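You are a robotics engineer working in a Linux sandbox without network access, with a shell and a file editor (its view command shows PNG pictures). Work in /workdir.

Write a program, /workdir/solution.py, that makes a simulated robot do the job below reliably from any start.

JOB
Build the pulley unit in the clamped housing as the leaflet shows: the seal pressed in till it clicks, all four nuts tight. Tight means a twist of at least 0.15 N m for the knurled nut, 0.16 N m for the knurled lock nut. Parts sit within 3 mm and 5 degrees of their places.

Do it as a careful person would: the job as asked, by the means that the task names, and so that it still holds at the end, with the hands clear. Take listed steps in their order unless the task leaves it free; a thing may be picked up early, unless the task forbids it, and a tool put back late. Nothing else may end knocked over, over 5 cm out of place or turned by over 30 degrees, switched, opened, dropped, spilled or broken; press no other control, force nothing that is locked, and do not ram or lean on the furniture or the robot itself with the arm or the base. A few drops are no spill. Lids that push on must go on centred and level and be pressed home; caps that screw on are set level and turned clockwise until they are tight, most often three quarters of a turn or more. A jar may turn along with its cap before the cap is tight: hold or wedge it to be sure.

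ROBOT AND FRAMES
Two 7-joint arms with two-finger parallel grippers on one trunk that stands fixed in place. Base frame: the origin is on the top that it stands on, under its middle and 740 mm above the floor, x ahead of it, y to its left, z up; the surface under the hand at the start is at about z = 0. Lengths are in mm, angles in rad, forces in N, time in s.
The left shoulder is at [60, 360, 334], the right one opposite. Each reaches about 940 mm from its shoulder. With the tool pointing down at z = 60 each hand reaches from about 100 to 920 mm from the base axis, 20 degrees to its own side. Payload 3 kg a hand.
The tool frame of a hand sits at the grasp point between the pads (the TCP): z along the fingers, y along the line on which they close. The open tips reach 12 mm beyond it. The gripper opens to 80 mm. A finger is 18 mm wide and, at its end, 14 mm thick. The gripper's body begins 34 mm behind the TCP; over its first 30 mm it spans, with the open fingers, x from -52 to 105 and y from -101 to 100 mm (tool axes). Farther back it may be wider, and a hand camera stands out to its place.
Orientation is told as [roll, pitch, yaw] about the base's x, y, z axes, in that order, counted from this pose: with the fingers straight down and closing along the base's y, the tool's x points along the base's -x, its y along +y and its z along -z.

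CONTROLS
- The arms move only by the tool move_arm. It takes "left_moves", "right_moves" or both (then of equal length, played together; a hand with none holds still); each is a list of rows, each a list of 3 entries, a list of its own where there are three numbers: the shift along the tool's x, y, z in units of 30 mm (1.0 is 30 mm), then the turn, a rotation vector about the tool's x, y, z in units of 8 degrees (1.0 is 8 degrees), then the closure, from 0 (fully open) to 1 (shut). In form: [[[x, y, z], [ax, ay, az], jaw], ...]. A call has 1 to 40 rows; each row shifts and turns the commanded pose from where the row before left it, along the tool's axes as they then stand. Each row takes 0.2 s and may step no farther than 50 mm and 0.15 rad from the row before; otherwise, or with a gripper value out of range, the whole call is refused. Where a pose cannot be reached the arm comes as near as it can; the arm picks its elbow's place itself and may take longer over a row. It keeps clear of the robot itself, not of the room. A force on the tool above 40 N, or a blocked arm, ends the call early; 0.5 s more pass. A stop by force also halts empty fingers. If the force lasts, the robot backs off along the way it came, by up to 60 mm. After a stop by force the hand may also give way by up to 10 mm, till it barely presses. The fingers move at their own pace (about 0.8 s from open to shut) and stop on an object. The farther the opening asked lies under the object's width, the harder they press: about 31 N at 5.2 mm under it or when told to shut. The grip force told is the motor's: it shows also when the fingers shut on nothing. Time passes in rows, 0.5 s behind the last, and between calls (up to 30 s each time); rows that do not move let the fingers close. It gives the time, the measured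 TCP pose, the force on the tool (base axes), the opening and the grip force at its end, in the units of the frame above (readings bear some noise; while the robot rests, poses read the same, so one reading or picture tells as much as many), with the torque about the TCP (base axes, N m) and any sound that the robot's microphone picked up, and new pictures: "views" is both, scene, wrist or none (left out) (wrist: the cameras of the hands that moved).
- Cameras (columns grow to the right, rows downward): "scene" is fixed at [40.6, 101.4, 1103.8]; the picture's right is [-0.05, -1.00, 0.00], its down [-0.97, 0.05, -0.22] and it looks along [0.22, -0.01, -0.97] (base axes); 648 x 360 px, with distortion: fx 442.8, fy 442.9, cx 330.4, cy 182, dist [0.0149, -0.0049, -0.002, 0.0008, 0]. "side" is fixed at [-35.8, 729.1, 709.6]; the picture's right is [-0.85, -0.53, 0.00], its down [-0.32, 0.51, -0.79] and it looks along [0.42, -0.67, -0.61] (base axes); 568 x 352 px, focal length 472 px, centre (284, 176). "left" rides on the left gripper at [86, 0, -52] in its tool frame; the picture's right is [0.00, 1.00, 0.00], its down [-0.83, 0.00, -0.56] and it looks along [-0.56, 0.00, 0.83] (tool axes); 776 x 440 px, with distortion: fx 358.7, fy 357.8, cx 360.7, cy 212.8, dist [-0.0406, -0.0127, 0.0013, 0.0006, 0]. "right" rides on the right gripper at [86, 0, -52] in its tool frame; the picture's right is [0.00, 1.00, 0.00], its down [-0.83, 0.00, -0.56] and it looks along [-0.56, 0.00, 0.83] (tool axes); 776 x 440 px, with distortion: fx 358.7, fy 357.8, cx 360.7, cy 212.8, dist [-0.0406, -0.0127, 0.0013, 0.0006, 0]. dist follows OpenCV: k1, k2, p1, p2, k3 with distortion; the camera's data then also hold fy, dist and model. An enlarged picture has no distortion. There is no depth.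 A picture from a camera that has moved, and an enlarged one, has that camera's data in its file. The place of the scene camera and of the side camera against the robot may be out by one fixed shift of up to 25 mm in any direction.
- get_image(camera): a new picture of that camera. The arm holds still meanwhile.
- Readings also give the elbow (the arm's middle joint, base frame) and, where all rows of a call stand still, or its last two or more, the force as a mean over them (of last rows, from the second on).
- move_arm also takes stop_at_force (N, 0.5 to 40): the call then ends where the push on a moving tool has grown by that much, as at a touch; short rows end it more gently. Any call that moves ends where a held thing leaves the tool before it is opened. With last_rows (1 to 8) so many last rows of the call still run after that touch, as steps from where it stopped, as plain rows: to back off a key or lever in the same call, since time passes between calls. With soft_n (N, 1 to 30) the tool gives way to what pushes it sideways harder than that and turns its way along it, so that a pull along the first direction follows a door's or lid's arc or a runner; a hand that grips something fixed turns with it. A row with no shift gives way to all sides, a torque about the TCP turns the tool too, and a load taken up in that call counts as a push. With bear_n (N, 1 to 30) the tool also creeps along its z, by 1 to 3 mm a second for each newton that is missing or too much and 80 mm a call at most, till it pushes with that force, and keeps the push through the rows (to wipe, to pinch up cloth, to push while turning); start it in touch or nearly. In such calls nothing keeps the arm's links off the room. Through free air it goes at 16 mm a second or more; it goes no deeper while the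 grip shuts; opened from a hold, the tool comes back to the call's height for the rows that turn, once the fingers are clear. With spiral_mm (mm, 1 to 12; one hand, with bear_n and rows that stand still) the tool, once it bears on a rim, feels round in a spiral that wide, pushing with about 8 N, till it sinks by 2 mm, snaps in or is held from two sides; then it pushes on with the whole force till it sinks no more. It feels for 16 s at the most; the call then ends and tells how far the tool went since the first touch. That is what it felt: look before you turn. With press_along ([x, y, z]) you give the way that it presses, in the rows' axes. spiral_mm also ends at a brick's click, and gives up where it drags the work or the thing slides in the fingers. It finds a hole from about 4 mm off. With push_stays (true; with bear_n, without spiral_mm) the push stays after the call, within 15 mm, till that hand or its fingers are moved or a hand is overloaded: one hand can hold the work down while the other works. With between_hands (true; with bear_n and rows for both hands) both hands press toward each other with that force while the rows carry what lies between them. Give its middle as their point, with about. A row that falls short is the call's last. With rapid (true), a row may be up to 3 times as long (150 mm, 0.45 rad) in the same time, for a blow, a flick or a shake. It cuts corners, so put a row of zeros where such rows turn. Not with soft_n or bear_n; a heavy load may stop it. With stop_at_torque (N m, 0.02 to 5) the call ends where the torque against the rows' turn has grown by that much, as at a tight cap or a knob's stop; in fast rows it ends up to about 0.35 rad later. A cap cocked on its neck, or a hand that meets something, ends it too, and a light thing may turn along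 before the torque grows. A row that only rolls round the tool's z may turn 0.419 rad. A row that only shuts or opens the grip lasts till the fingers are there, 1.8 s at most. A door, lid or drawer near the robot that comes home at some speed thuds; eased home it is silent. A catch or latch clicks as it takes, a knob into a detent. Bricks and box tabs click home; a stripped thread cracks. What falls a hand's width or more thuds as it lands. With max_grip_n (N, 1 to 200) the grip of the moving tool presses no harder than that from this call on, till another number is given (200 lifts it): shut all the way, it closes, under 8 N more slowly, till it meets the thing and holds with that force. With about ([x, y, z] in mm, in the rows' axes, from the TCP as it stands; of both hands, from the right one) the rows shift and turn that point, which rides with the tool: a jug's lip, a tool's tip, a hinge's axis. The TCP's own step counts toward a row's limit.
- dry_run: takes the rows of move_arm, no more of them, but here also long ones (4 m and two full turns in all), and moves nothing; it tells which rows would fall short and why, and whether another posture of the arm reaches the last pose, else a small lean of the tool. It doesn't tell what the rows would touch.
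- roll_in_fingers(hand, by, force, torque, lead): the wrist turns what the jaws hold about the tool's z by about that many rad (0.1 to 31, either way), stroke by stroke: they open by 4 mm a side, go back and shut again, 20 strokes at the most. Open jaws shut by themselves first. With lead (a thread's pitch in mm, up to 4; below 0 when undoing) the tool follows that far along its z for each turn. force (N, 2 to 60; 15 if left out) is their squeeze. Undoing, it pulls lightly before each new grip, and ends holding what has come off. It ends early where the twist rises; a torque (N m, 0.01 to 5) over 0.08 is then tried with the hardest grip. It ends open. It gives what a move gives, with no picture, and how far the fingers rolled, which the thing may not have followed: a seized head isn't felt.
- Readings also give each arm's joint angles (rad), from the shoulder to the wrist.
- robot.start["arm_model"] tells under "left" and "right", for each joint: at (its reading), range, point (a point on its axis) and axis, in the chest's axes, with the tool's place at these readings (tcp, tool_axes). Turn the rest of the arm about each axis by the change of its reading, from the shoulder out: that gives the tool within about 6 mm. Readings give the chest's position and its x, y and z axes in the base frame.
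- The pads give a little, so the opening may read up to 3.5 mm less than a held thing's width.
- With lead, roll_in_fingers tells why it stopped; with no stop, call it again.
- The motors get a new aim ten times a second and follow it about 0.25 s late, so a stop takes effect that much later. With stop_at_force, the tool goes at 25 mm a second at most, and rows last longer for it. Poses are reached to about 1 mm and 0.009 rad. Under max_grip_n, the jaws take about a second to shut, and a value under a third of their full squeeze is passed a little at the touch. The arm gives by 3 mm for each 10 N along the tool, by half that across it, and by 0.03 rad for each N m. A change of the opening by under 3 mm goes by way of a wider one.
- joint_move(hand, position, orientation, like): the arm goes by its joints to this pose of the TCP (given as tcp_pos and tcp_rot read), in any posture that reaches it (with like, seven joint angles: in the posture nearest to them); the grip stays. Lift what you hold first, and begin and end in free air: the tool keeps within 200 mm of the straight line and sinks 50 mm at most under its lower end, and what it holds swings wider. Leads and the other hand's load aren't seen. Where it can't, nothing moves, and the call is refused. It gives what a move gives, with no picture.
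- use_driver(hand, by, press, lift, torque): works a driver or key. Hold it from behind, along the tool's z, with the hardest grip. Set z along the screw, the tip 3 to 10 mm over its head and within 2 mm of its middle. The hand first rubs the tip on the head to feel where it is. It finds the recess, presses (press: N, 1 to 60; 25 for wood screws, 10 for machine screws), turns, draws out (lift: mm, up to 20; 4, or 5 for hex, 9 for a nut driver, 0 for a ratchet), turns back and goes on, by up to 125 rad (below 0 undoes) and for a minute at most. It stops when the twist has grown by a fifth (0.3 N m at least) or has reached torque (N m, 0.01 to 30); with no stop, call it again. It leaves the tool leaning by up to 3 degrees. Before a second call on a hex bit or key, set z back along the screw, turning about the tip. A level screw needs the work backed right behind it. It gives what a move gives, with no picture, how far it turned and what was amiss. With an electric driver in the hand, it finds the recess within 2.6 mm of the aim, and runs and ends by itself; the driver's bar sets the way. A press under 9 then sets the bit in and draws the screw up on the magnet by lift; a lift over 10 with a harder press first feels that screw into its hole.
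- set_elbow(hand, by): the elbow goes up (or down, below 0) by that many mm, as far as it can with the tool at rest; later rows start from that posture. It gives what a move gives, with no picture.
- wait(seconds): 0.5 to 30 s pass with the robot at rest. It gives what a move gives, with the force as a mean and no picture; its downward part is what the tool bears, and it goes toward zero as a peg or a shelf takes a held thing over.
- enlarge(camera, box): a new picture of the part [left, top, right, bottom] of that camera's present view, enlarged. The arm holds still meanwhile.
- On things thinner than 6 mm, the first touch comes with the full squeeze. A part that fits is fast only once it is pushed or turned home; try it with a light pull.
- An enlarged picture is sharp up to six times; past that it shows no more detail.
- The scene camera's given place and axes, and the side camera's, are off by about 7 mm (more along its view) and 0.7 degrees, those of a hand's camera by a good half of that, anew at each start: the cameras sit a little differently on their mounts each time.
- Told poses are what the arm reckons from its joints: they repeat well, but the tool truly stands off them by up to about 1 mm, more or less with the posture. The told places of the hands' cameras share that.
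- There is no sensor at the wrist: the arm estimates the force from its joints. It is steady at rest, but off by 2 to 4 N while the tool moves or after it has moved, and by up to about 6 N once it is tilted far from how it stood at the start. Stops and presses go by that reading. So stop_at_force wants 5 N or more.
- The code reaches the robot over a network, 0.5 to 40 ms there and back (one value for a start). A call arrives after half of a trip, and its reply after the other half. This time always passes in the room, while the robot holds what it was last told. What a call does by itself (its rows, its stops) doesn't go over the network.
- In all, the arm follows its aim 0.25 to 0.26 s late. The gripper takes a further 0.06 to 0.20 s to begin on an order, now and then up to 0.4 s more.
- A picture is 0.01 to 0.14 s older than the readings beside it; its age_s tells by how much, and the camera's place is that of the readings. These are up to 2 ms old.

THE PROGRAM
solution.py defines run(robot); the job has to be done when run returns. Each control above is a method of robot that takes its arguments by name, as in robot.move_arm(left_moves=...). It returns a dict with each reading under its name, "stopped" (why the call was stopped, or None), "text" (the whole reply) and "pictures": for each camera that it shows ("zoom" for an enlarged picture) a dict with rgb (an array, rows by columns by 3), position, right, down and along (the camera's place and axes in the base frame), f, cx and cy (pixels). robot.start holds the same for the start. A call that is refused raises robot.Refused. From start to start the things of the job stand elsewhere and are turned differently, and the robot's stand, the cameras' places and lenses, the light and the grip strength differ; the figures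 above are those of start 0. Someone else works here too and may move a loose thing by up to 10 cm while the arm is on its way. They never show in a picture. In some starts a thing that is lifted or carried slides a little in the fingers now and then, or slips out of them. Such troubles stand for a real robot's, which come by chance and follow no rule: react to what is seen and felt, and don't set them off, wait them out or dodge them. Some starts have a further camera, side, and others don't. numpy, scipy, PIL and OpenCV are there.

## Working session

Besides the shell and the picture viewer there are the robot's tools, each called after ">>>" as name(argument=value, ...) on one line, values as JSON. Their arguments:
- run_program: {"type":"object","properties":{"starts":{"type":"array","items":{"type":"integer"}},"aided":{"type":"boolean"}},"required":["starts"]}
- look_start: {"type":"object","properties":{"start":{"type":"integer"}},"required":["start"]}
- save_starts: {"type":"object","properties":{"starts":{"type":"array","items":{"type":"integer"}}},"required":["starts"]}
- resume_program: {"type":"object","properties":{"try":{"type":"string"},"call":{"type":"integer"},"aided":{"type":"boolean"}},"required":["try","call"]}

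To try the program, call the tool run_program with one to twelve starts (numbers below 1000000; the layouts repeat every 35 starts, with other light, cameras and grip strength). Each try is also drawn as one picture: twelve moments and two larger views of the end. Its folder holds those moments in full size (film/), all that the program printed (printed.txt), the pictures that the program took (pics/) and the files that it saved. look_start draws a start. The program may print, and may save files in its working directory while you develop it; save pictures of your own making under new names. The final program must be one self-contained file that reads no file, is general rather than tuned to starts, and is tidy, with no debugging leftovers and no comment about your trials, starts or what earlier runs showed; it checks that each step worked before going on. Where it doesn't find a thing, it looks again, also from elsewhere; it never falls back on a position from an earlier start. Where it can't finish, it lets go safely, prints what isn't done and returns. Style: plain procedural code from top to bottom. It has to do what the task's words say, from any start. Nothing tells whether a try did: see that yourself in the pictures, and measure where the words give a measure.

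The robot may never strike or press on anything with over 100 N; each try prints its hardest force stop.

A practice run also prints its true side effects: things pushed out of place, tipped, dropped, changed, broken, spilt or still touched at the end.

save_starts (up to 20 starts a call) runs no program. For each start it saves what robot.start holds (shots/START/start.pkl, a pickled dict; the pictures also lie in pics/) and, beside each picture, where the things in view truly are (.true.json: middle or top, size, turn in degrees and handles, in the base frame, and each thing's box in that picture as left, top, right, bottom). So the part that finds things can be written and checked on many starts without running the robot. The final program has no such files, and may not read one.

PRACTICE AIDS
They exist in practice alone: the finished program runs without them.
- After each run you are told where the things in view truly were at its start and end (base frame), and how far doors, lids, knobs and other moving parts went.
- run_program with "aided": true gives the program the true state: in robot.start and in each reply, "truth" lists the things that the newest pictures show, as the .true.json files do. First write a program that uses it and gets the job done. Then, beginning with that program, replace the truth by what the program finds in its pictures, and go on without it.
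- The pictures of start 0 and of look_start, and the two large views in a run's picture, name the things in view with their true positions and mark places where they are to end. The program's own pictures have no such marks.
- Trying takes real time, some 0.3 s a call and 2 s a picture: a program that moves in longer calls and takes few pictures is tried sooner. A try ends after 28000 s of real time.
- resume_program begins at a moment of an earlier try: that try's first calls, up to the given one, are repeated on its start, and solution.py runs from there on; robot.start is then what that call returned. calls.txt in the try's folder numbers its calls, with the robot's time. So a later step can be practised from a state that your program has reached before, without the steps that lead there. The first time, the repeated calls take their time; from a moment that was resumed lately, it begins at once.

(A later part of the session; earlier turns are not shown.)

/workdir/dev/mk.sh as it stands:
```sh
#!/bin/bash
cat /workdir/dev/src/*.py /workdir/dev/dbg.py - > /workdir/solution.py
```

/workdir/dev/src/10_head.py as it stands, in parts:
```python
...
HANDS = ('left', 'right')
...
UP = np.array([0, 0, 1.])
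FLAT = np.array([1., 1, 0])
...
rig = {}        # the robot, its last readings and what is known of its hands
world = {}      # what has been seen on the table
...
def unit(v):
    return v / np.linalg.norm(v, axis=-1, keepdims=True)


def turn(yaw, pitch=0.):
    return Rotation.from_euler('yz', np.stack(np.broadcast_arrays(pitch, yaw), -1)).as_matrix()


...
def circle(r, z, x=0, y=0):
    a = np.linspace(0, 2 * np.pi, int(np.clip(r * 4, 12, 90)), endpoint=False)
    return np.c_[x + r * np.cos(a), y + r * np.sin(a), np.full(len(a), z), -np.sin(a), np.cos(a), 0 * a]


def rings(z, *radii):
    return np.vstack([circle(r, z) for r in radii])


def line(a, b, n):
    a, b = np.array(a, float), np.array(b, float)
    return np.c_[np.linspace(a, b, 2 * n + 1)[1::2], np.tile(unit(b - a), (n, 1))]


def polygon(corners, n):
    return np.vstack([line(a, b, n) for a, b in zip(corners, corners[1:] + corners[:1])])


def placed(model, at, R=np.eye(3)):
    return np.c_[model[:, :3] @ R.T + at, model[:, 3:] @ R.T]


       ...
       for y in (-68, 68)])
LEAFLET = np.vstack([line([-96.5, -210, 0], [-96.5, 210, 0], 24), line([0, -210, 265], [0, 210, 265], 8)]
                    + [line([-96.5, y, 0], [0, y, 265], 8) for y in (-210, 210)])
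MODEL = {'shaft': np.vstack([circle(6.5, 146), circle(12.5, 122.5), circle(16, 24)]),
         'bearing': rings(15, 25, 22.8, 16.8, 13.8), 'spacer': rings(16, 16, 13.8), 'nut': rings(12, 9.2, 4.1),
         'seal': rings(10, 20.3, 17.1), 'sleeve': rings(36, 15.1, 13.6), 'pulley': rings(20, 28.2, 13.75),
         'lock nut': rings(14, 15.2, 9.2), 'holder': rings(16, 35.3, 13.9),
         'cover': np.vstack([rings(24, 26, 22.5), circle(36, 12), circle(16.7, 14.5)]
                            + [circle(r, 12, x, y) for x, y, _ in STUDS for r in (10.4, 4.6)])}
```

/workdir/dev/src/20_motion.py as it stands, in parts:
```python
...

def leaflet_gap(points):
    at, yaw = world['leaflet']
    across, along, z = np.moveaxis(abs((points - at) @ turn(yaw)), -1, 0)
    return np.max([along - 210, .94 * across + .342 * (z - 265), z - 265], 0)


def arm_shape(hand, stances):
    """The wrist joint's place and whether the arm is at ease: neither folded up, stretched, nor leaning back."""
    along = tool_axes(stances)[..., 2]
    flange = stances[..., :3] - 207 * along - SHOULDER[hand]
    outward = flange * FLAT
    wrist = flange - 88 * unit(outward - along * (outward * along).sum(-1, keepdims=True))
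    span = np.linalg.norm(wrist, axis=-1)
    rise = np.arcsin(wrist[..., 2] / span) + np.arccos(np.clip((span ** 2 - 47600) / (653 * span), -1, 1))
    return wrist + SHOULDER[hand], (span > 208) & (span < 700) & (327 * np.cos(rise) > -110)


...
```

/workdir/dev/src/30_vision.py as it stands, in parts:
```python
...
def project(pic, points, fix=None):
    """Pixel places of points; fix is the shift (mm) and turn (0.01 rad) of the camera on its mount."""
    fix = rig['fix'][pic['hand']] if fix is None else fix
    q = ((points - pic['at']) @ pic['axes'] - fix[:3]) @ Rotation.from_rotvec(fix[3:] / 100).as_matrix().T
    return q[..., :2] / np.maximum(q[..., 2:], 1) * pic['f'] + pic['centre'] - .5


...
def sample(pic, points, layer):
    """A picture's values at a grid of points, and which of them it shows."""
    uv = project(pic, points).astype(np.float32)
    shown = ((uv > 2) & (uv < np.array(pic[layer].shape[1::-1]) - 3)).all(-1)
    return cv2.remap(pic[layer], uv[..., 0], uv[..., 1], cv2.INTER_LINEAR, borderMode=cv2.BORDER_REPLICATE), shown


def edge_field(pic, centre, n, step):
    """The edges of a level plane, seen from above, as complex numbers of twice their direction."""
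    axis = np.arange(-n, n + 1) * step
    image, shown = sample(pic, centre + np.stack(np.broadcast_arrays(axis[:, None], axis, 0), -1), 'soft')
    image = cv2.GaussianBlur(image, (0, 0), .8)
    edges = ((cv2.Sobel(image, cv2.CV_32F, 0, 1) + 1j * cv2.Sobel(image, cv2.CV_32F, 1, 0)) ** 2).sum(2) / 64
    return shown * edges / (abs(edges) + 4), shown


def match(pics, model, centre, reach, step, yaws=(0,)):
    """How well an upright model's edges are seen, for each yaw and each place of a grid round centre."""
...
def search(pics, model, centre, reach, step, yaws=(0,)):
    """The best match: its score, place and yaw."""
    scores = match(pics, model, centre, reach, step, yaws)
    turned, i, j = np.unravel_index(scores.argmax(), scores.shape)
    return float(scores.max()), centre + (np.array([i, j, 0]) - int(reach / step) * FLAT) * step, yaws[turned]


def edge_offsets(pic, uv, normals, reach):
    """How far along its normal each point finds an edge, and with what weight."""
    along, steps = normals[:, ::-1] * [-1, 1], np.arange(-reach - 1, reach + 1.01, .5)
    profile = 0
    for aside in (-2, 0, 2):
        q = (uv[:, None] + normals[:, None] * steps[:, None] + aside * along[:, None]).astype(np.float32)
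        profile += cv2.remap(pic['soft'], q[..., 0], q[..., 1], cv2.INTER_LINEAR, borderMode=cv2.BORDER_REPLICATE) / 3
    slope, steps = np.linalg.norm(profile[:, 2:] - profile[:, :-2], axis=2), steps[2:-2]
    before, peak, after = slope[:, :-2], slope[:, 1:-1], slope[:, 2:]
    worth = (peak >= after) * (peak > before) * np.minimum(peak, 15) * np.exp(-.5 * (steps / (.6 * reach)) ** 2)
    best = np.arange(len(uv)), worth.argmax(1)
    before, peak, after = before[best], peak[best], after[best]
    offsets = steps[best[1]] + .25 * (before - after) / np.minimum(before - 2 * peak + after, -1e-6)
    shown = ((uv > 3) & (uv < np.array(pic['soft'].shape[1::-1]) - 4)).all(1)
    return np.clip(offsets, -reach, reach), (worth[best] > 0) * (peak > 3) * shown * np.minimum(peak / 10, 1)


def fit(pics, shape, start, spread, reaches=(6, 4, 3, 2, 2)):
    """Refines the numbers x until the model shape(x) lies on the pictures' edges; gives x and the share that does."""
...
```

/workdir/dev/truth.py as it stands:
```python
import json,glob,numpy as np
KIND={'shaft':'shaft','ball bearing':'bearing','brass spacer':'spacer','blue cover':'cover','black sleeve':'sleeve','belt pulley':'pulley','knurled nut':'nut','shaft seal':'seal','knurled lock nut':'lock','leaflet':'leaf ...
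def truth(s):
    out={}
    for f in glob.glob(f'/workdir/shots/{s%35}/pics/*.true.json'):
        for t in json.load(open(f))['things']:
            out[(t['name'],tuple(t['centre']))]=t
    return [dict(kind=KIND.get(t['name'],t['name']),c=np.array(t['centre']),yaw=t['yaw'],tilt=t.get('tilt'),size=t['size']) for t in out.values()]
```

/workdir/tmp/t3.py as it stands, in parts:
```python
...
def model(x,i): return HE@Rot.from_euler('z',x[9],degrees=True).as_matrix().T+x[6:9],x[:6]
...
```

```bash
cd /workdir; for d in runs/020_*; do echo $d; grep -E "^(fixtures|cal)|short" $d/log.txt | cut -c1-200; done
cat > dev/off.py <<'E'
import glob,pickle,sys,time
sys.path.insert(0,'/workdir/dev')
for f in sorted(glob.glob('/workdir/dev/src/*.py')): exec(compile(open(f).read(),f,'exec'))
from truth import truth
def log(*a): print(*[np.round(v,2).tolist() if isinstance(v,(np.ndarray,float,np.floating)) else v for v in a])
def fat(pics):
    for p in pics:
        p['rgb']=cv2.imdecode(p['rgb'],1); p['soft']=cv2.GaussianBlur(np.sqrt(p['rgb'].astype(np.float32)+4)*16,(0,0),.8)
    return pics
def load(run):
    d=pickle.load(open(f'{run}/survey.pkl','rb'))
    rig.update(fix=d['fix'],axis=d['axis'],mount=d['mount'],load={h:None for h in HANDS},width={h:80 for h in HANDS}); world.clear(); world.update(d['world'])
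    T=[t for t in truth(int(run.split('start')[-1])) if t['kind']!='leaflet']
    for t in T: t['kind']=t['kind'].replace('lock','lock nut')
    return fat(d['pics']),T
def draw(pic,E,name=None,fix=None,k=1):
    im=cv2.resize(pic['rgb'][:,:,::-1],None,fx=k,fy=k,interpolation=cv2.INTER_CUBIC)
    for u,v in project(pic,E[:,:3],fix):
        if abs(u)+abs(v)<1e4: cv2.circle(im,(int(((u+.5)*k-.5)*16),int(((v+.5)*k-.5)*16)),14,(0,255,0),-1,cv2.LINE_AA,4)
    if name: cv2.imwrite(name,im)
    return im
E
cat > tmp/a.py <<'E'
exec(open('/workdir/dev/off.py').read())
rows=[]
for run in sorted(glob.glob('runs/020_*')):
    pics,T=load(run);row_=[]
    for kind in('shaft','bearing','spacer','cover','sleeve','pulley','nut','seal','lock nut','holder'):
        t=[t for t in T if t['kind']==kind]
        ims=[]
        for v in range(4):
            for p in pics[4*v:4*v+4]:
                if not t: continue
                uv=project(p,t[0]['c']*FLAT+[0,0,10 if kind!='shaft' else 20])
                if (uv>25).all() and (uv<np.array(p['rgb'].shape[1::-1])-25).all():
                    ims.append(cv2.getRectSubPix(p['rgb'],(64,64),tuple(map(float,uv))));break
        ims=(ims+[np.zeros((64,64,3),np.uint8)]*2)[:2];row_+=ims
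    rows.append(np.hstack(row_))
cv2.imwrite('tmp/s.png',cv2.resize(np.vstack(rows)[:,:,::-1],None,fx=1.4,fy=1.4,interpolation=cv2.INTER_CUBIC))
E
python3 tmp/a.py
```

```text
runs/020_start36
fixtures 0.58 [317.5, -130.0, 0.0] 0.4 [array([ 660., -224.,    0.]), np.float64(0.10471975511965978)]
cal left [2.34, 0.83, -1.07, -0.44, -0.06, -0.38, 315.68, -125.32, 0.06, -0.22] 0.8
cal right [1.76, 1.17, -8.67, -0.02, 0.46, -0.85, 315.76, -125.62, -0.11, 0.1] 0.75
runs/020_start37
fixtures 0.51 [270.0, 25.0, 0.0] 0.46 [array([588.,  44.,   0.]), np.float64(0.12217304763960307)]
cal left [3.6, 0.56, -3.3, -0.06, -0.25, -0.27, 265.61, 24.19, 0.28, -0.08] 0.8
cal right [-0.8, -0.71, -3.2, -0.54, 0.39, 0.75, 265.34, 23.96, -0.7, 0.18] 0.74
runs/020_start39
fixtures 0.52 [310.0, -27.5, 0.0] 0.4 [array([644., -60.,   0.]), np.float64(0.12217304763960307)]
cal left [1.27, 0.84, 7.07, -0.01, 0.43, 0.42, 315.49, -26.96, 0.55, -0.02] 0.78
cal right [4.21, 3.73, 6.9, 0.06, 0.14, -0.37, 314.94, -26.56, -0.38, -0.46] 0.73
runs/020_start40
fixtures 0.55 [312.5, -32.5, 0.0] 0.43 [array([640.,  -4.,   0.]), np.float64(0.19198621771937624)]
cal left [-0.43, 1.92, 4.73, 0.01, -0.28, 0.62, 315.15, -26.97, 0.05, 0.83] 0.79
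cal right [-1.47, 0.89, -6.51, -0.23, -0.43, -1.08, 315.01, -27.08, -0.67, 0.2] 0.74
runs/020_start41
fixtures 0.53 [315.0, -25.0, 0.0] 0.44 [array([492., -24.,   0.]), np.float64(0.03490658503988659)]
cal left [2.33, 2.21, 3.94, 0.02, 0.7, 0.15, 315.92, -24.92, -0.04, 0.86] 0.77
cal right [-2.91, -1.33, 7.66, -0.66, -0.72, 0.47, 315.1, -25.61, -0.56, 0.36] 0.77
runs/020_start42
fixtures 0.41 [322.5, 25.0, 0.0] 0.4 [array([640., 100.,   0.]), np.float64(-0.12217304763960307)]
cal left [0.64, -4.92, -3.94, -0.59, 0.13, 0.42, 314.76, 22.98, 0.17, 0.56] 0.8
cal right [4.14, -2.55, -6.26, 0.45, -0.27, 0.67, 315.22, 22.97, 0.27, 0.1] 0.78
runs/020_start44
fixtures 0.58 [312.5, -82.5, 0.0] 0.43 [array([ 628., -180.,    0.]), np.float64(0.0)]
cal left [3.52, 0.58, -1.79, 0.22, -0.62, 0.3, 314.05, -75.91, 0.67, 0.09] 0.79
cal right [5.24, 1.6, -4.42, 0.08, -0.45, -0.19, 314.6, -75.3, -0.74, -0.52] 0.76
runs/020_start45
fixtures 0.45 [312.5, -22.5, 0.0] 0.45 [array([636., -96.,   0.]), np.float64(-0.15707963267948966)]
cal left [1.96, -2.11, 2.69, -0.88, 0.44, -0.11, 315.13, -25.02, 0.03, 0.11] 0.78
cal right [-3.47, 1.48, -1.72, 0.08, 0.31, -0.66, 315.36, -25.22, -0.2, -0.05] 0.78
runs/020_start47
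fixtures 0.45 [317.5, 25.0, 0.0] 0.42 [array([ 892., -296.,    0.]), np.float64(0.03490658503988659)]
cal left [-0.7, 2.77, 3.18, 0.61, 1.09, 0.24, 314.95, 25.08, 0.54, -0.1] 0.77
cal right [0.5, -1.33, -0.57, -0.03, 0.09, -0.01, 314.62, 24.86, -0.46, -0.11] 0.76
runs/020_start49
fixtures 0.42 [315.0, -30.0, 0.0] 0.41 [array([ 896., -276.,    0.]), np.float64(-0.06981317007977318)]
cal left [3.12, -3.22, -1.74, 0.97, -0.44, 0.71, 315.62, -25.47, 0.15, 0.48] 0.79
cal right [-3.1, -1.68, -3.16, 0.24, 0.66, 0.92, 314.98, -26.11, -0.69, 0.02] 0.8
runs/020_start52
fixtures 0.44 [322.5, -30.0, 0.0] 0.4 [array([ 656., -104.,    0.]), np.float64(-0.017453292519943295)]
cal left [4.48, 1.86, 6.45, -0.13, 0.13, 0.48, 315.89, -26.43, 0.11, -0.11] 0.77
cal right [1.23, -4.92, -3.26, -0.04, -0.22, 0.81, 315.9, -26.19, -0.61, 0.16] 0.78
runs/020_start57
fixtures 0.44 [265.0, 35.0, 0.0] 0.44 [array([584.,  60.,   0.]), np.float64(0.017453292519943295)]
cal left [-1.43, -2.22, -1.1, -0.51, 0.75, 0.27, 264.51, 22.96, 0.7, 0.38] 0.79
cal right [-5.6, -0.05, 1.04, -0.01, 0.96, -0.27, 264.76, 23.42, -0.94, -0.29] 0.8
```

View /workdir/tmp/s.png

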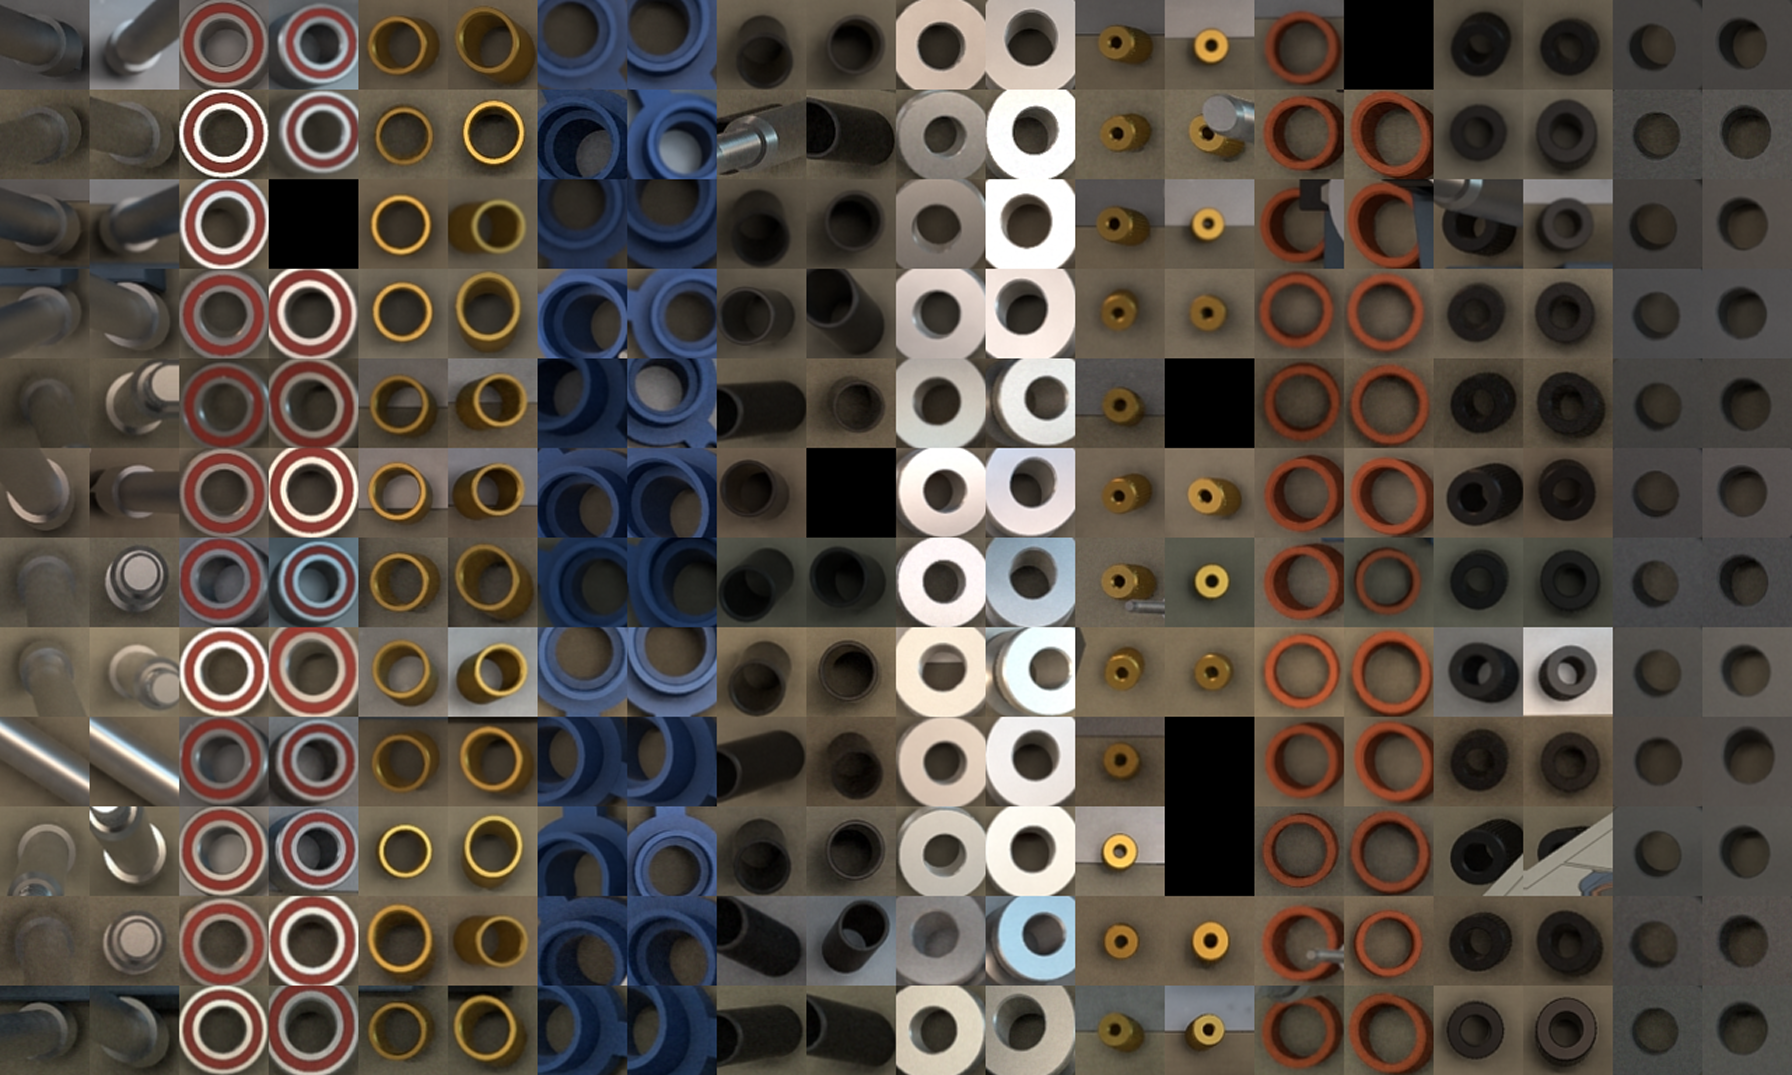

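```bash
cd /workdir; cat > tmp/a.py <<'E'
exec(open('/workdir/dev/off.py').read())
import truth as TT
TOP={'shaft':(4,146),'bearing':(19.8,15),'spacer':(15,16),'cover':(24.2,24),'nut':(6.6,12),'seal':(18.7,10),'sleeve':(14.3,36),'pulley':(21,20),'lock nut':(12.2,14),'holder':(25,16)}
col={k:[] for k in TOP}
for run in sorted(glob.glob('runs/020_*')):
    pics,T=load(run)
    L=[t for t in TT.truth(int(run[-2:])) if t['kind']=='leaflet'][0]
    t0=time.time();sc,at,yaw=search(pics,LEAFLET,np.array([620.,0,0]),300,4,np.radians(range(-20,21)))
    print(run,'leaflet',round(sc,2),(at-L['c'])[:2].round(),round(np.degrees(yaw)-L['yaw']-90),round(time.time()-t0,1))
    for t in T:
        if t['kind'] not in TOP or (t['kind']=='shaft' and t['c'][2]<50): continue
        r,z=TOP[t['kind']]
        for p in pics:
            v,sh=sample(p,(circle(r,z)[:,:3]+t['c']*FLAT)[None],'rgb')
            if sh.all(): col[t['kind']].append(np.r_[np.median(v[0],0),np.median(p['rgb'].reshape(-1,3),0)])
for k,v in col.items():
    v=np.array(v)+1;f=np.c_[np.log(v[:,0]/v[:,1]),np.log(v[:,2]/v[:,1]),np.log(v[:,1]/100)]
    print(k,len(v),np.percentile(f,[10,50,90],axis=0).T.round(2).tolist())
E
python3 tmp/a.py
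```

```text
runs/020_start36 leaflet 0.45 [0. 3.] 0 1.9
runs/020_start37 leaflet 0.43 [ 1. -2.] 0 1.9
runs/020_start39 leaflet 0.4 [  7. -13.] 1 1.9
runs/020_start40 leaflet 0.44 [0. 3.] 0 1.9
runs/020_start41 leaflet 0.42 [ 292. -333.] -5 1.9
runs/020_start42 leaflet 0.41 [  1. -28.] 1 1.9
runs/020_start44 leaflet 0.46 [ 0. 25.] 0 2.0
runs/020_start45 leaflet 0.52 [1. 0.] 0 1.9
runs/020_start47 leaflet 0.45 [ 3. -2.] 0 1.9
runs/020_start49 leaflet 0.41 [ 3. -4.] 1 1.9
runs/020_start52 leaflet 0.46 [ 3. -9.] -1 1.9
runs/020_start57 leaflet 0.44 [-1. 12.] 0 1.8
shaft 31 [[-0.01, 0.03, 0.1], [-0.09, -0.03, 0.02], [-0.15, 0.14, 0.7]]
bearing 75 [[0.72, 0.84, 0.98], [-0.19, -0.15, -0.05], [-0.82, -0.67, -0.47]]
spacer 40 [[0.1, 0.22, 0.28], [-0.73, -0.62, -0.28], [-0.16, 0.15, 0.53]]
cover 30 [[-0.39, -0.21, -0.11], [0.15, 0.28, 0.43], [-0.89, -0.39, -0.12]]
nut 97 [[0.18, 0.29, 0.35], [-0.9, -0.81, -0.69], [-0.24, 0.07, 0.55]]
seal 35 [[0.65, 0.7, 0.74], [-0.53, -0.47, -0.39], [-0.55, -0.43, -0.31]]
sleeve 34 [[0.0, 0.08, 0.13], [-0.18, -0.1, -0.05], [-1.18, -0.78, -0.46]]
pulley 35 [[-0.06, 0.03, 0.08], [-0.09, -0.03, 0.03], [0.24, 0.67, 0.9]]
lock nut 31 [[0.04, 0.1, 0.17], [-0.12, -0.07, -0.04], [-1.56, -1.17, -0.54]]
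holder 48 [[-0.01, 0.03, 0.06], [-0.05, -0.03, 0.01], [-0.44, -0.31, -0.19]]
```

```bash
cd /workdir; cat > tmp/a.py <<'E'
exec(open('/workdir/dev/off.py').read())
import truth as TT
ims=[]
for run,idx in(('runs/020_start41',(6,15)),('runs/020_start44',(6,15))):
    pics,T=load(run)
    L=[t for t in TT.truth(int(run[-2:])) if t['kind']=='leaflet'][0];print(L)
    M=np.vstack([line([-96.5, -210, 0], [-96.5, 210, 0], 60), line([0, -210, 265], [0, 210, 265], 60)]+[line([-96.5, y, 0], [0, y, 265], 40) for y in (-210, 210)])
    for i in idx: ims.append(cv2.resize(draw(pics[i],placed(M,L['c']*FLAT,turn(np.radians(L['yaw']+90)))),(776,440)))
cv2.imwrite('tmp/s.png',np.vstack([np.hstack(ims[:2]),np.hstack(ims[2:])]))
E
python3 tmp/a.py
```

```text
{'kind': 'leaflet', 'c': array([600.,  49., 133.]), 'yaw': -84.0, 'tilt': 0, 'size': [420.0, 193.0, 265.0]}
{'kind': 'leaflet', 'c': array([ 632., -145.,  133.]), 'yaw': -89.0, 'tilt': 0, 'size': [420.0, 193.0, 265.0]}
```

View /workdir/tmp/s.png

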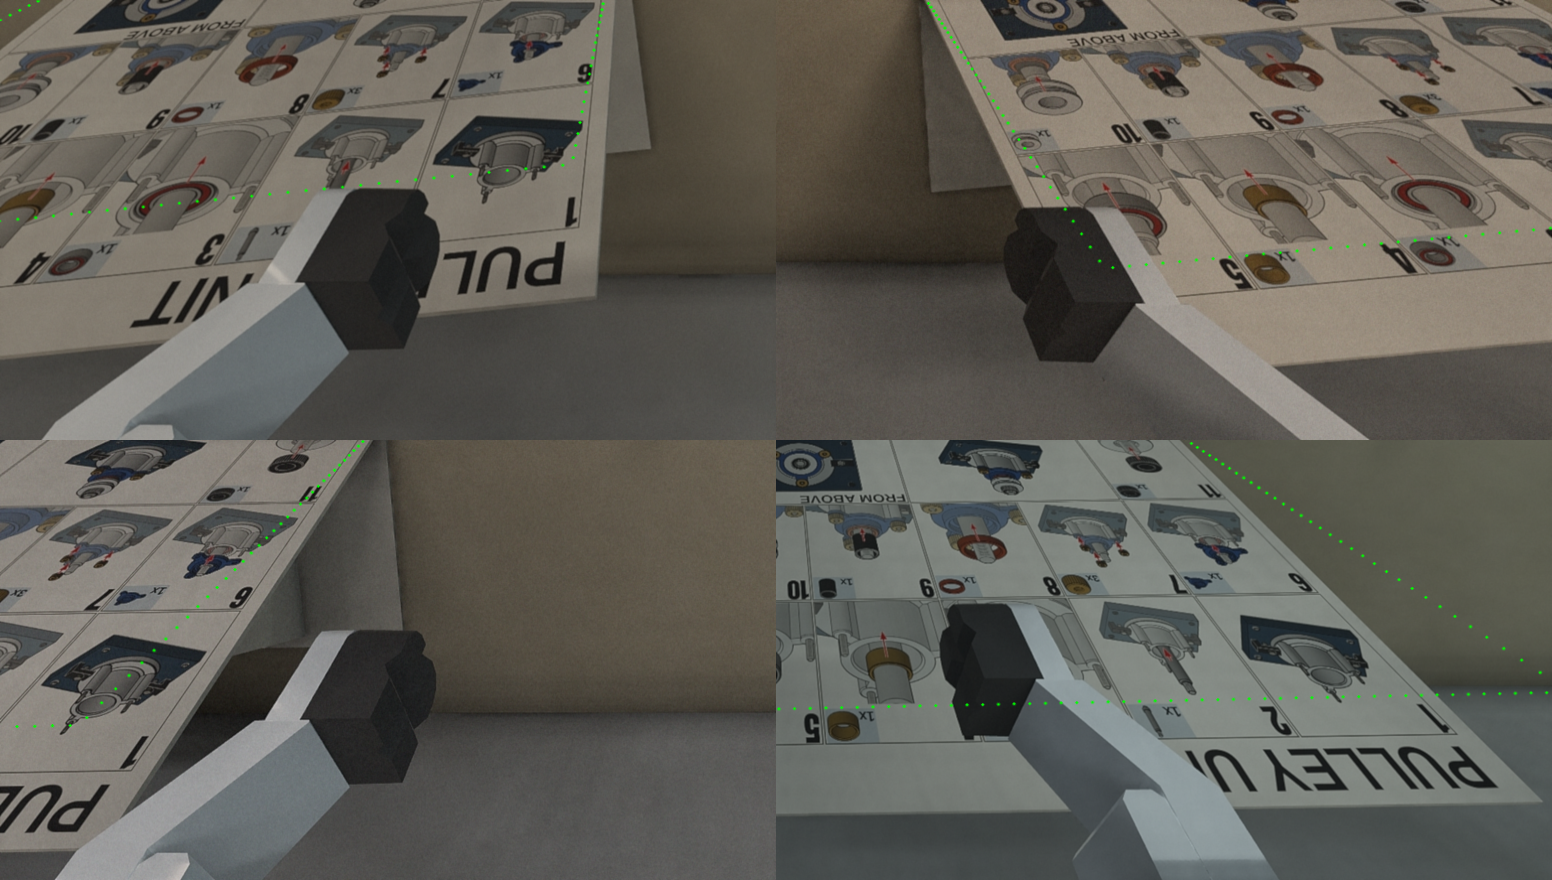

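```bash
cd /workdir; cat > tmp/a.py <<'E'
exec(open('/workdir/dev/off.py').read())
import truth as TT
def M(xb,xt,zt,w): return np.vstack([line([xb, -w, 0], [xb, w, 0], 60), line([xt, -w, zt], [xt, w, zt], 60)]+[line([xb, y, 0], [xt, y, zt], 40) for y in (-w, w)])
for run in sorted(glob.glob('runs/020_*'))[:7]:
    pics,T=load(run)
    L=[t for t in TT.truth(int(run[-2:])) if t['kind']=='leaflet'][0]
    for h in HANDS:
        x,q=fit([p for p in pics if p['hand']==h],lambda x:(placed(M(*x[:4]),L['c']*FLAT+[0,x[5],0],turn(np.radians(L['yaw']+90+x[4]))),None),[-96.5,37,265,210,0,0],[5,10,5,3,1,2],(20,16,12,8,6,4,3,2))
        print(run[-2:],x.round(1),round(q,2))
E
python3 tmp/a.py
```

```text
36 [-96.3  33.7 265.8 210.9  -0.5   0.4] 0.07
36 [-94.9  48.7 249.4 212.2  -0.3   2.4] 0.14
37 [-9.590e+01  4.450e+01  2.521e+02  2.115e+02 -2.000e-01 -1.800e+00] 0.11
37 [-96.6  54.8 262.4 211.7  -0.    2.1] 0.09
39 [-9.510e+01  4.820e+01  2.534e+02  2.087e+02  2.000e-01 -5.000e-01] 0.11
39 [-94.4  45.8 256.9 210.3   0.   -1. ] 0.16
40 [-94.9  38.  264.7 210.8   0.4   0.8] 0.07
40 [-9.700e+01  4.730e+01  2.567e+02  2.112e+02  0.000e+00 -1.000e-01] 0.14
41 [-94.3  40.8 259.3 210.9   0.3   1.4] 0.09
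41 [-9.710e+01  5.270e+01  2.628e+02  2.119e+02  1.000e-01  3.100e+00] 0.1
42 [-94.3  39.1 262.5 210.    0.6  -0. ] 0.1
42 [-96.5  45.7 255.  211.6   0.3   0.6] 0.11
44 [-94.   36.1 267.2 211.7   0.4   0.8] 0.05
44 [-9.450e+01  4.990e+01  2.489e+02  2.123e+02 -1.000e-01  1.500e+00] 0.13
```

```bash
cd /workdir; python3 - <<'E'
p='dev/src/10_head.py';s=open(p).read()
a=s.index('LEAFLET =');b=s.index('MODEL =')
s=s[:a]+'''LEAFLET = np.vstack([line([0, -211, 0], [0, 211, 0], 12), line([145, -211, 258], [145, 211, 258], 6)]
                    + [line([0, y, 0], [145, y, 258], 8) for y in (-211, 211)])
'''+s[b:]
open(p,'w').write(s)
p='dev/src/20_motion.py';s=open(p).read()
a=s.index('def leaflet_gap');b=s.index('def arm_shape')
s=s[:a]+'''def leaflet_gap(points):
    at, yaw = world['leaflet']
    x, y, z = np.moveaxis((points - at) @ turn(yaw), -1, 0)
    return np.max([abs(y) - 212, .49 * z - .87 * x, z - 267], 0)


'''+s[b:]
open(p,'w').write(s)
E
cat > tmp/a.py <<'E'
exec(open('/workdir/dev/off.py').read())
import truth as TT
for run in sorted(glob.glob('runs/020_*')):
    pics,T=load(run)
    L=[t for t in TT.truth(int(run[-2:])) if t['kind']=='leaflet'][0];y0=np.radians(L['yaw']+90);c=L['c']*FLAT+turn(y0)@[-96,0,0]
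    for fix in (rig['fix'],{h:np.zeros(6) for h in HANDS}):
        rig['fix']=fix
        t0=time.time();Y=np.radians(range(-20,21));S=match(pics,LEAFLET,np.array([530.,0,0]),300,4,Y);S=S.max(0)
        sc,at,yaw=search(pics,LEAFLET,np.array([530.,0,0]),300,4,Y)
        i,j=np.unravel_index(S.argmax(),S.shape);S[max(i-8,0):i+9,max(j-8,0):j+9]=0
        print(run[-2:],round(sc,2),round(S.max(),2),(at-c)[:2].round(),round(np.degrees(yaw-y0)),end=' | ')
    print()
E
python3 tmp/a.py
```

```text
36 0.42 0.38 [5. 1.] 0 | 36 0.42 0.37 [5. 5.] 1 | 
37 0.42 0.36 [2. 6.] 0 | 37 0.39 0.35 [6. 6.] 2 | 
39 0.42 0.31 [ 4. -1.] 1 | 39 0.38 0.3 [4. 3.] 1 | 
40 0.44 0.34 [ 5. -4.] 1 | 40 0.43 0.34 [-3. -0.] -1 | 
41 0.39 0.34 [1. 5.] 0 | 41 0.36 0.34 [-111.  -55.] -3 | 
42 0.38 0.34 [2. 2.] 1 | 42 0.39 0.35 [ 6. -2.] 0 | 
44 0.44 0.36 [6. 3.] 0 | 44 0.46 0.4 [ 2. -5.] 0 | 
45 0.41 0.37 [ 2. -3.] 0 | 45 0.4 0.34 [10.  9.] -1 | 
47 0.41 0.39 [ 5. 13.] 1 | 47 0.37 0.36 [5. 1.] 2 | 
49 0.39 0.33 [ 4. -3.] 1 | 49 0.36 0.33 [  4. -11.] 2 | 
52 0.43 0.35 [ 5. -3.] 1 | 52 0.41 0.32 [ 9. -7.] 1 | 
57 0.46 0.38 [5. 2.] 0 | 57 0.4 0.35 [9. 2.] 1 | 
```

```bash
cd /workdir; cat > tmp/a.py <<'E'
exec(open('/workdir/dev/off.py').read())
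import truth as TT
def leaf(pics):
    # signed contrast across the outline
    yaws=np.radians(range(-20,21));n=75;step=4;k=72
    M=np.vstack([line([0,211,0],[0,-211,0],12),line([0,-211,0],[145,-211,258],8),line([145,211,258],[0,211,0],8),line([145,-211,258],[145,211,258],6)])
    S=np.zeros((len(yaws),2*n+1,2*n+1),np.float32);axis=np.arange(-n-k,n+k+1)*step
    for z in np.unique(M[:,2].round(3)):
        F=0;N=0
        for pic in pics:
            X=np.array([530.,0,z])+np.stack(np.broadcast_arrays(axis[:,None],axis,0),-1)
            im,sh=sample(pic,X,'soft');q=(X-pic['at'])@pic['axes']
            if MASK: sh&=~((q[...,1]/q[...,2]>.2)&(abs(abs(q[...,0]/q[...,2])-.2-.9*(q[...,1]/q[...,2]-.2))<.25))
            im=cv2.GaussianBlur(im.mean(2),(0,0),1.)
            g=(cv2.Sobel(im,cv2.CV_32F,0,1)+1j*cv2.Sobel(im,cv2.CV_32F,1,0))/8
            F=F+sh*g/(abs(g)+4);N=N+sh
        F=F/np.maximum(N,1)
        for s,yaw in zip(S,yaws):
            e=placed(M[M[:,2].round(3)==z],0,turn(yaw));K=np.zeros((2*k+1,2*k+1),complex)
            np.add.at(K,tuple((e[:,:2]/step+k).round().astype(int).T),1j*(e[:,3]+1j*e[:,4])/len(M))
            for half in(np.real,np.imag): s+=cv2.matchTemplate(half(F).astype(np.float32),half(K).astype(np.float32),cv2.TM_CCORR)
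    t,i,j=np.unravel_index(S.argmax(),S.shape);b=S.max();S=S.max(0);S[max(i-8,0):i+9,max(j-8,0):j+9]=0
    return b,S.max(),np.array([530+(i-n)*step,(j-n)*step,0]),yaws[t]
for run in sorted(glob.glob('runs/020_*')):
    pics,T=load(run)
    L=[t for t in TT.truth(int(run[-2:])) if t['kind']=='leaflet'][0];y0=np.radians(L['yaw']+90);c=L['c']*FLAT+turn(y0)@[-96,0,0]
    for MASK in (0,1):
        b,s,at,yaw=leaf(pics)
        print(run[-2:],round(b,2),round(s,2),(at-c)[:2].round(),round(np.degrees(yaw-y0)),end=' | ')
    print()
E
python3 tmp/a.py
```

```text
36 0.3 0.22 [1. 1.] 0 | 36 0.3 0.22 [1. 1.] 0 | 
37 0.3 0.21 [-2. -2.] -1 | 37 0.3 0.21 [-2. -2.] 0 | 
39 0.26 0.21 [0. 3.] 0 | 39 0.28 0.2 [ 0. -1.] 0 | 
40 0.35 0.2 [ 1. -0.] -1 | 40 0.31 0.2 [ 1. -0.] -1 | 
41 0.32 0.2 [-3.  5.] 0 | 41 0.27 0.22 [-3.  1.] 0 | 
42 0.37 0.23 [ 2. -2.] 1 | 42 0.29 0.2 [-2. -2.] 1 | 
44 0.29 0.24 [ 2. -1.] 1 | 44 0.29 0.22 [2. 3.] 1 | 
45 0.32 0.22 [2. 1.] 0 | 45 0.32 0.22 [2. 1.] 0 | 
47 0.3 0.23 [1. 5.] -1 | 47 0.29 0.24 [1. 5.] -1 | 
49 0.36 0.25 [-0.  1.] 1 | 49 0.31 0.25 [-0.  1.] 1 | 
52 0.36 0.2 [1. 1.] 0 | 52 0.36 0.22 [ 1. -3.] 0 | 
57 0.3 0.21 [1. 2.] 0 | 57 0.31 0.21 [1. 2.] 0 | 
```

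```bash
cd /workdir; python3 - <<'E'
p='dev/src/30_vision.py';s=open(p).read()
a=s.index('def edge_field');b=s.index('def edge_offsets')
s=s[:a]+'''def edge_field(pic, centre, n, step, signed):
    """The edges of a level plane seen from above, as complex numbers: toward the light, or twice their direction."""
    axis = np.arange(-n, n + 1) * step
    image, shown = sample(pic, centre + np.stack(np.broadcast_arrays(axis[:, None], axis, 0), -1), 'soft')
    image = cv2.GaussianBlur(image, (0, 0), .8)
    slope = (cv2.Sobel(image, cv2.CV_32F, 0, 1) + 1j * cv2.Sobel(image, cv2.CV_32F, 1, 0)) / 8
    edges = slope.mean(2) if signed else (slope ** 2).sum(2)
    return shown * edges / (abs(edges) + 4), shown


def match(pics, model, centre, reach, step, yaws=(0,), signed=False):
    """How well a model's edges are seen, for each yaw and each place of a grid round centre."""
    n, k = int(reach / step), int(np.linalg.norm(model[:, :2], axis=1).max() / step) + 2
    scores = np.zeros((len(yaws), 2 * n + 1, 2 * n + 1), np.float32)
    for z in np.unique(model[:, 2]):
        fields, shown = zip(*(edge_field(pic, centre + z * UP, n + k, step, signed) for pic in pics))
        field = sum(fields) / np.maximum(sum(shown), 1)
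        for score, yaw in zip(scores, yaws):
            edges, kernel = placed(model[model[:, 2] == z], 0, turn(yaw)), np.zeros((2 * k + 1, 2 * k + 1), complex)
            normals = unit(edges[:, 3:5]) @ [1j, -1]
            np.add.at(kernel, tuple((edges[:, :2] / step + k).round().astype(int).T), normals ** (1 if signed else 2))
            for half in (np.real, np.imag):
                score += cv2.matchTemplate(np.float32(half(field)), np.float32(half(kernel)), cv2.TM_CCORR)
    return scores / len(model)


def search(pics, model, centre, reach, step, yaws=(0,), signed=False):
    """The best match: its score, place and yaw."""
    scores = match(pics, model, centre, reach, step, yaws, signed)
    turned, i, j = np.unravel_index(scores.argmax(), scores.shape)
    return float(scores.max()), centre + (np.array([i, j, 0]) - int(reach / step) * FLAT) * step, yaws[turned]


'''+s[b:]
open(p,'w').write(s)
p='dev/src/10_head.py';s=open(p).read()
a=s.index('LEAFLET =');b=s.index('MODEL =')
s=s[:a]+'''LEAFLET = polygon([[0, 211, 0], [0, -211, 0], [145, -211, 258], [145, 211, 258]], 8)
'''+s[b:]
open(p,'w').write(s)
E
cat > tmp/a.py <<'E'
exec(open('/workdir/dev/off.py').read())
import truth as TT
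from scipy.ndimage import maximum_filter
TOP={'shaft':(4,146),'bearing':(19.8,15),'spacer':(15,16),'cover':(24.2,24),'nut':(6.6,12),'seal':(18.7,10),'sleeve':(14.3,36),'pulley':(21,20),'lock nut':(12.2,14),'holder':(25,16)}
ALL={}
for run in sorted(glob.glob('runs/020_*'))[int(sys.argv[1])::2]:
    pics,T=load(run);t0=time.time()
    sc,*world['leaflet']=search(pics,LEAFLET,np.array([530.,0,0]),300,4,np.radians(range(-20,21)),True)
    L=[t for t in TT.truth(int(run[-2:])) if t['kind']=='leaflet'][0];y0=np.radians(L['yaw']+90);c=L['c']*FLAT+turn(y0)@[-96,0,0]
    out=[]
    for ip,p in enumerate(pics):
        ray=p['axes']@np.r_[(np.array(p['rgb'].shape[1::-1])/2-p['centre'])/p['f'],1];mid=p['at']-ray*p['at'][2]/ray[2]
        for kind,m in MODEL.items():
            if kind=='cover': m=np.vstack([rings(24,26,22.5),circle(16.7,14.5)])
            step=1.2;S=match([p],m,mid,330,step)[0]
            for i,j in zip(*np.nonzero((S==maximum_filter(S,15))&(S>.3))):
                at=mid+np.array([i-275,j-275,0])*step
                r,z=TOP[kind];v,sh=sample(p,(circle(r,z)[:,:3]+at)[None],'rgb');v=np.median(v[0],0)+1.
                true=any(t['kind']==kind and np.linalg.norm(t['c'][:2]-at[:2])<5 for t in T)
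                out.append(dict(kind=kind,pic=ip,at=at,s=S[i,j],col=np.log([v[0]/v[1],v[2]/v[1],v[1]/100]),true=true))
    print(run,round(sc,2),(world['leaflet'][0]-c).round(),len(out),round(time.time()-t0),flush=True)
    pickle.dump(dict(c=out,world=dict(world),T=T),open(f'tmp/cand{run[-2:]}.pkl','wb'))
E
(python3 tmp/a.py 0 & python3 tmp/a.py 1; wait)
```

```text
runs/020_start37 0.49 [-2.  2.  0.] 2744 14
runs/020_start36 0.45 [1. 1. 0.] 2945 14
runs/020_start40 0.46 [ 1. -0.  0.] 2963 13
runs/020_start39 0.45 [ 0. -1.  0.] 2548 13
runs/020_start42 0.5 [ 2. -2.  0.] 2882 13
runs/020_start41 0.48 [1. 1. 0.] 2588 13
runs/020_start45 0.44 [-2.  1.  0.] 3040 13
runs/020_start44 0.47 [ 2. -1.  0.] 2981 13
runs/020_start49 0.5 [4. 1. 0.] 2922 13
runs/020_start47 0.38 [1. 1. 0.] 2723 13
runs/020_start57 0.44 [9. 2. 0.] 2639 13
runs/020_start52 0.51 [1. 1. 0.] 2877 13
```

```bash
cd /workdir; cat > tmp/b.py <<'E'
exec(open('/workdir/dev/off.py').read())
TINT={'shaft':(.03,-.03,.2),'bearing':(.84,-.15,-.65),'spacer':(.22,-.6,.15),'cover':(-.22,.28,-.45),'nut':(.28,-.8,.1),'seal':(.7,-.47,-.43),'sleeve':(.08,-.1,-.8),'pulley':(.03,-.03,.6),'lock nut':(.1,-.07,-1.1),'holder':(.03,-.03,-.3)}
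stat={k:[] for k in TINT}
for f in sorted(glob.glob('tmp/cand*.pkl')):
    d=pickle.load(open(f,'rb'));world.update(d['world']);C=[]
    for c in d['c']:
        at=c['at'];h=abs(at-world['housing'])
        if (h[0]<75 and h[1]<100) or leaflet_gap(at)<15 or not(40<at[0]<700) or not(-660<at[1]-world['housing'][1]*0<560): continue
        c['m']=c['s']*np.exp(-.5*(((c['col']-TINT[c['kind']])/[.25,.3,.8])**2).sum());C.append(c)
    for k in TINT:
        cs=[c for c in C if c['kind']==k];A=np.array([c['at'] for c in cs]).reshape(-1,3);m=np.array([c['m'] for c in cs]);V=np.array([c['pic']//4 for c in cs])
        for i,c in enumerate(cs):
            near=np.linalg.norm(A-A[i],axis=1)<6;v=sorted([m[near&(V==u)].max(initial=0) for u in range(4)])[::-1];c['t']=v[0]+.3*v[1]
        tr=[max([c['t'] for c in cs if np.linalg.norm(c['at'][:2]-t['c'][:2])<5],default=0) for t in d['T'] if t['kind']==k]
        fa=max([c for c in cs if all(np.linalg.norm(c['at'][:2]-t['c'][:2])>8 for t in d['T'] if t['kind']==k)],key=lambda c:c['t'],default=None)
        on=fa and min(d['T'],key=lambda t:np.linalg.norm(fa['at'][:2]-t['c'][:2]));on=fa and (on['kind'][:3] if np.linalg.norm(fa['at'][:2]-on['c'][:2])<35 else '-')
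        stat[k].append(f"{min(tr,default=9)*100:.0f}/{fa['t']*100 if fa else 0:.0f}{on or ''}")
for k,v in stat.items(): print(f'{k:9}',' '.join(f'{x:10}' for x in v))
E
python3 tmp/b.py
```

```text
shaft     15/77bea   57/53bea   42/48spa   62/56sea   56/46bea   61/53sea   79/48loc   72/44bea   0/45bea    80/56bea   84/44bea   61/49bea  
bearing   120/43sea  121/66sea  123/54sea  124/61sea  117/61sea  122/63sea  113/46sea  105/47sea  114/50sea  120/66sea  124/53sea  120/53sea 
spacer    117/33nut  118/42nut  111/37sea  119/40spa  121/43nut  117/46nut  122/30nut  117/52nut  112/42nut  96/44spa   121/51nut  112/38nut 
cover     0/110cov   0/86cov    0/101cov   0/97cov    0/96cov    0/113cov   0/56cov    0/94cov    42/115cov  0/98cov    0/108cov   0/102cov  
nut       114/18nut  86/20spa   111/21nut  115/18spa  86/14spa   92/19nut   109/25nut  103/26nut  75/16nut   114/26nut  78/19spa   93/13-    
seal      95/66bea   126/59bea  120/61bea  123/53bea  121/67bea  123/53bea  124/57bea  117/79bea  124/61bea  125/54bea  126/64bea  126/71bea 
sleeve    115/81cov  121/85loc  114/91bea  121/86loc  119/75hol  95/77hol   90/72sha   113/83cov  116/82cov  112/78cov  116/71hol  117/83loc 
pulley    126/47spa  117/44spa  124/36spa  126/47spa  126/30sle  123/47spa  120/36pul  117/67loc  122/53bea  125/48spa  107/38spa  122/46bea 
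lock nut  88/91bea   110/98hol  88/92bea   109/94sea  91/96bea   103/95hol  93/99bea   98/78hol   94/90hol   104/91sea  91/87hol   102/94hol 
holder    120/76bea  120/60pul  120/77pul  119/55bea  123/73bea  121/56bea  119/69bea  119/59bea  122/53pul  120/55bea  123/66bea  120/60bea 
```

```bash
cd /workdir; cat > tmp/a.py <<'E'
exec(open('/workdir/dev/off.py').read())
ims=[]
for n in (36,39,41,37,47):
    pics,T=load(f'runs/020_start{n}');t=[t for t in T if t['kind']=='shaft'][0];r=[]
    for p in pics:
        uv=project(p,t['c']+[0,0,25*(n!=47)])
        if (uv>10).all() and (uv<np.array(p['rgb'].shape[1::-1])-10).all():
            im=draw(p,placed(MODEL['shaft'],t['c']*FLAT)[::5]) if n!=47 else p['rgb'][:,:,::-1].copy();r.append(cv2.getRectSubPix(im,(360,240),tuple(map(float,uv))))
    ims.append(np.hstack((r+[np.zeros((240,360,3),np.uint8)]*4)[:4]))
cv2.imwrite('tmp/s.png',np.vstack(ims))
E
python3 tmp/a.py
```

```text
(no output)
```

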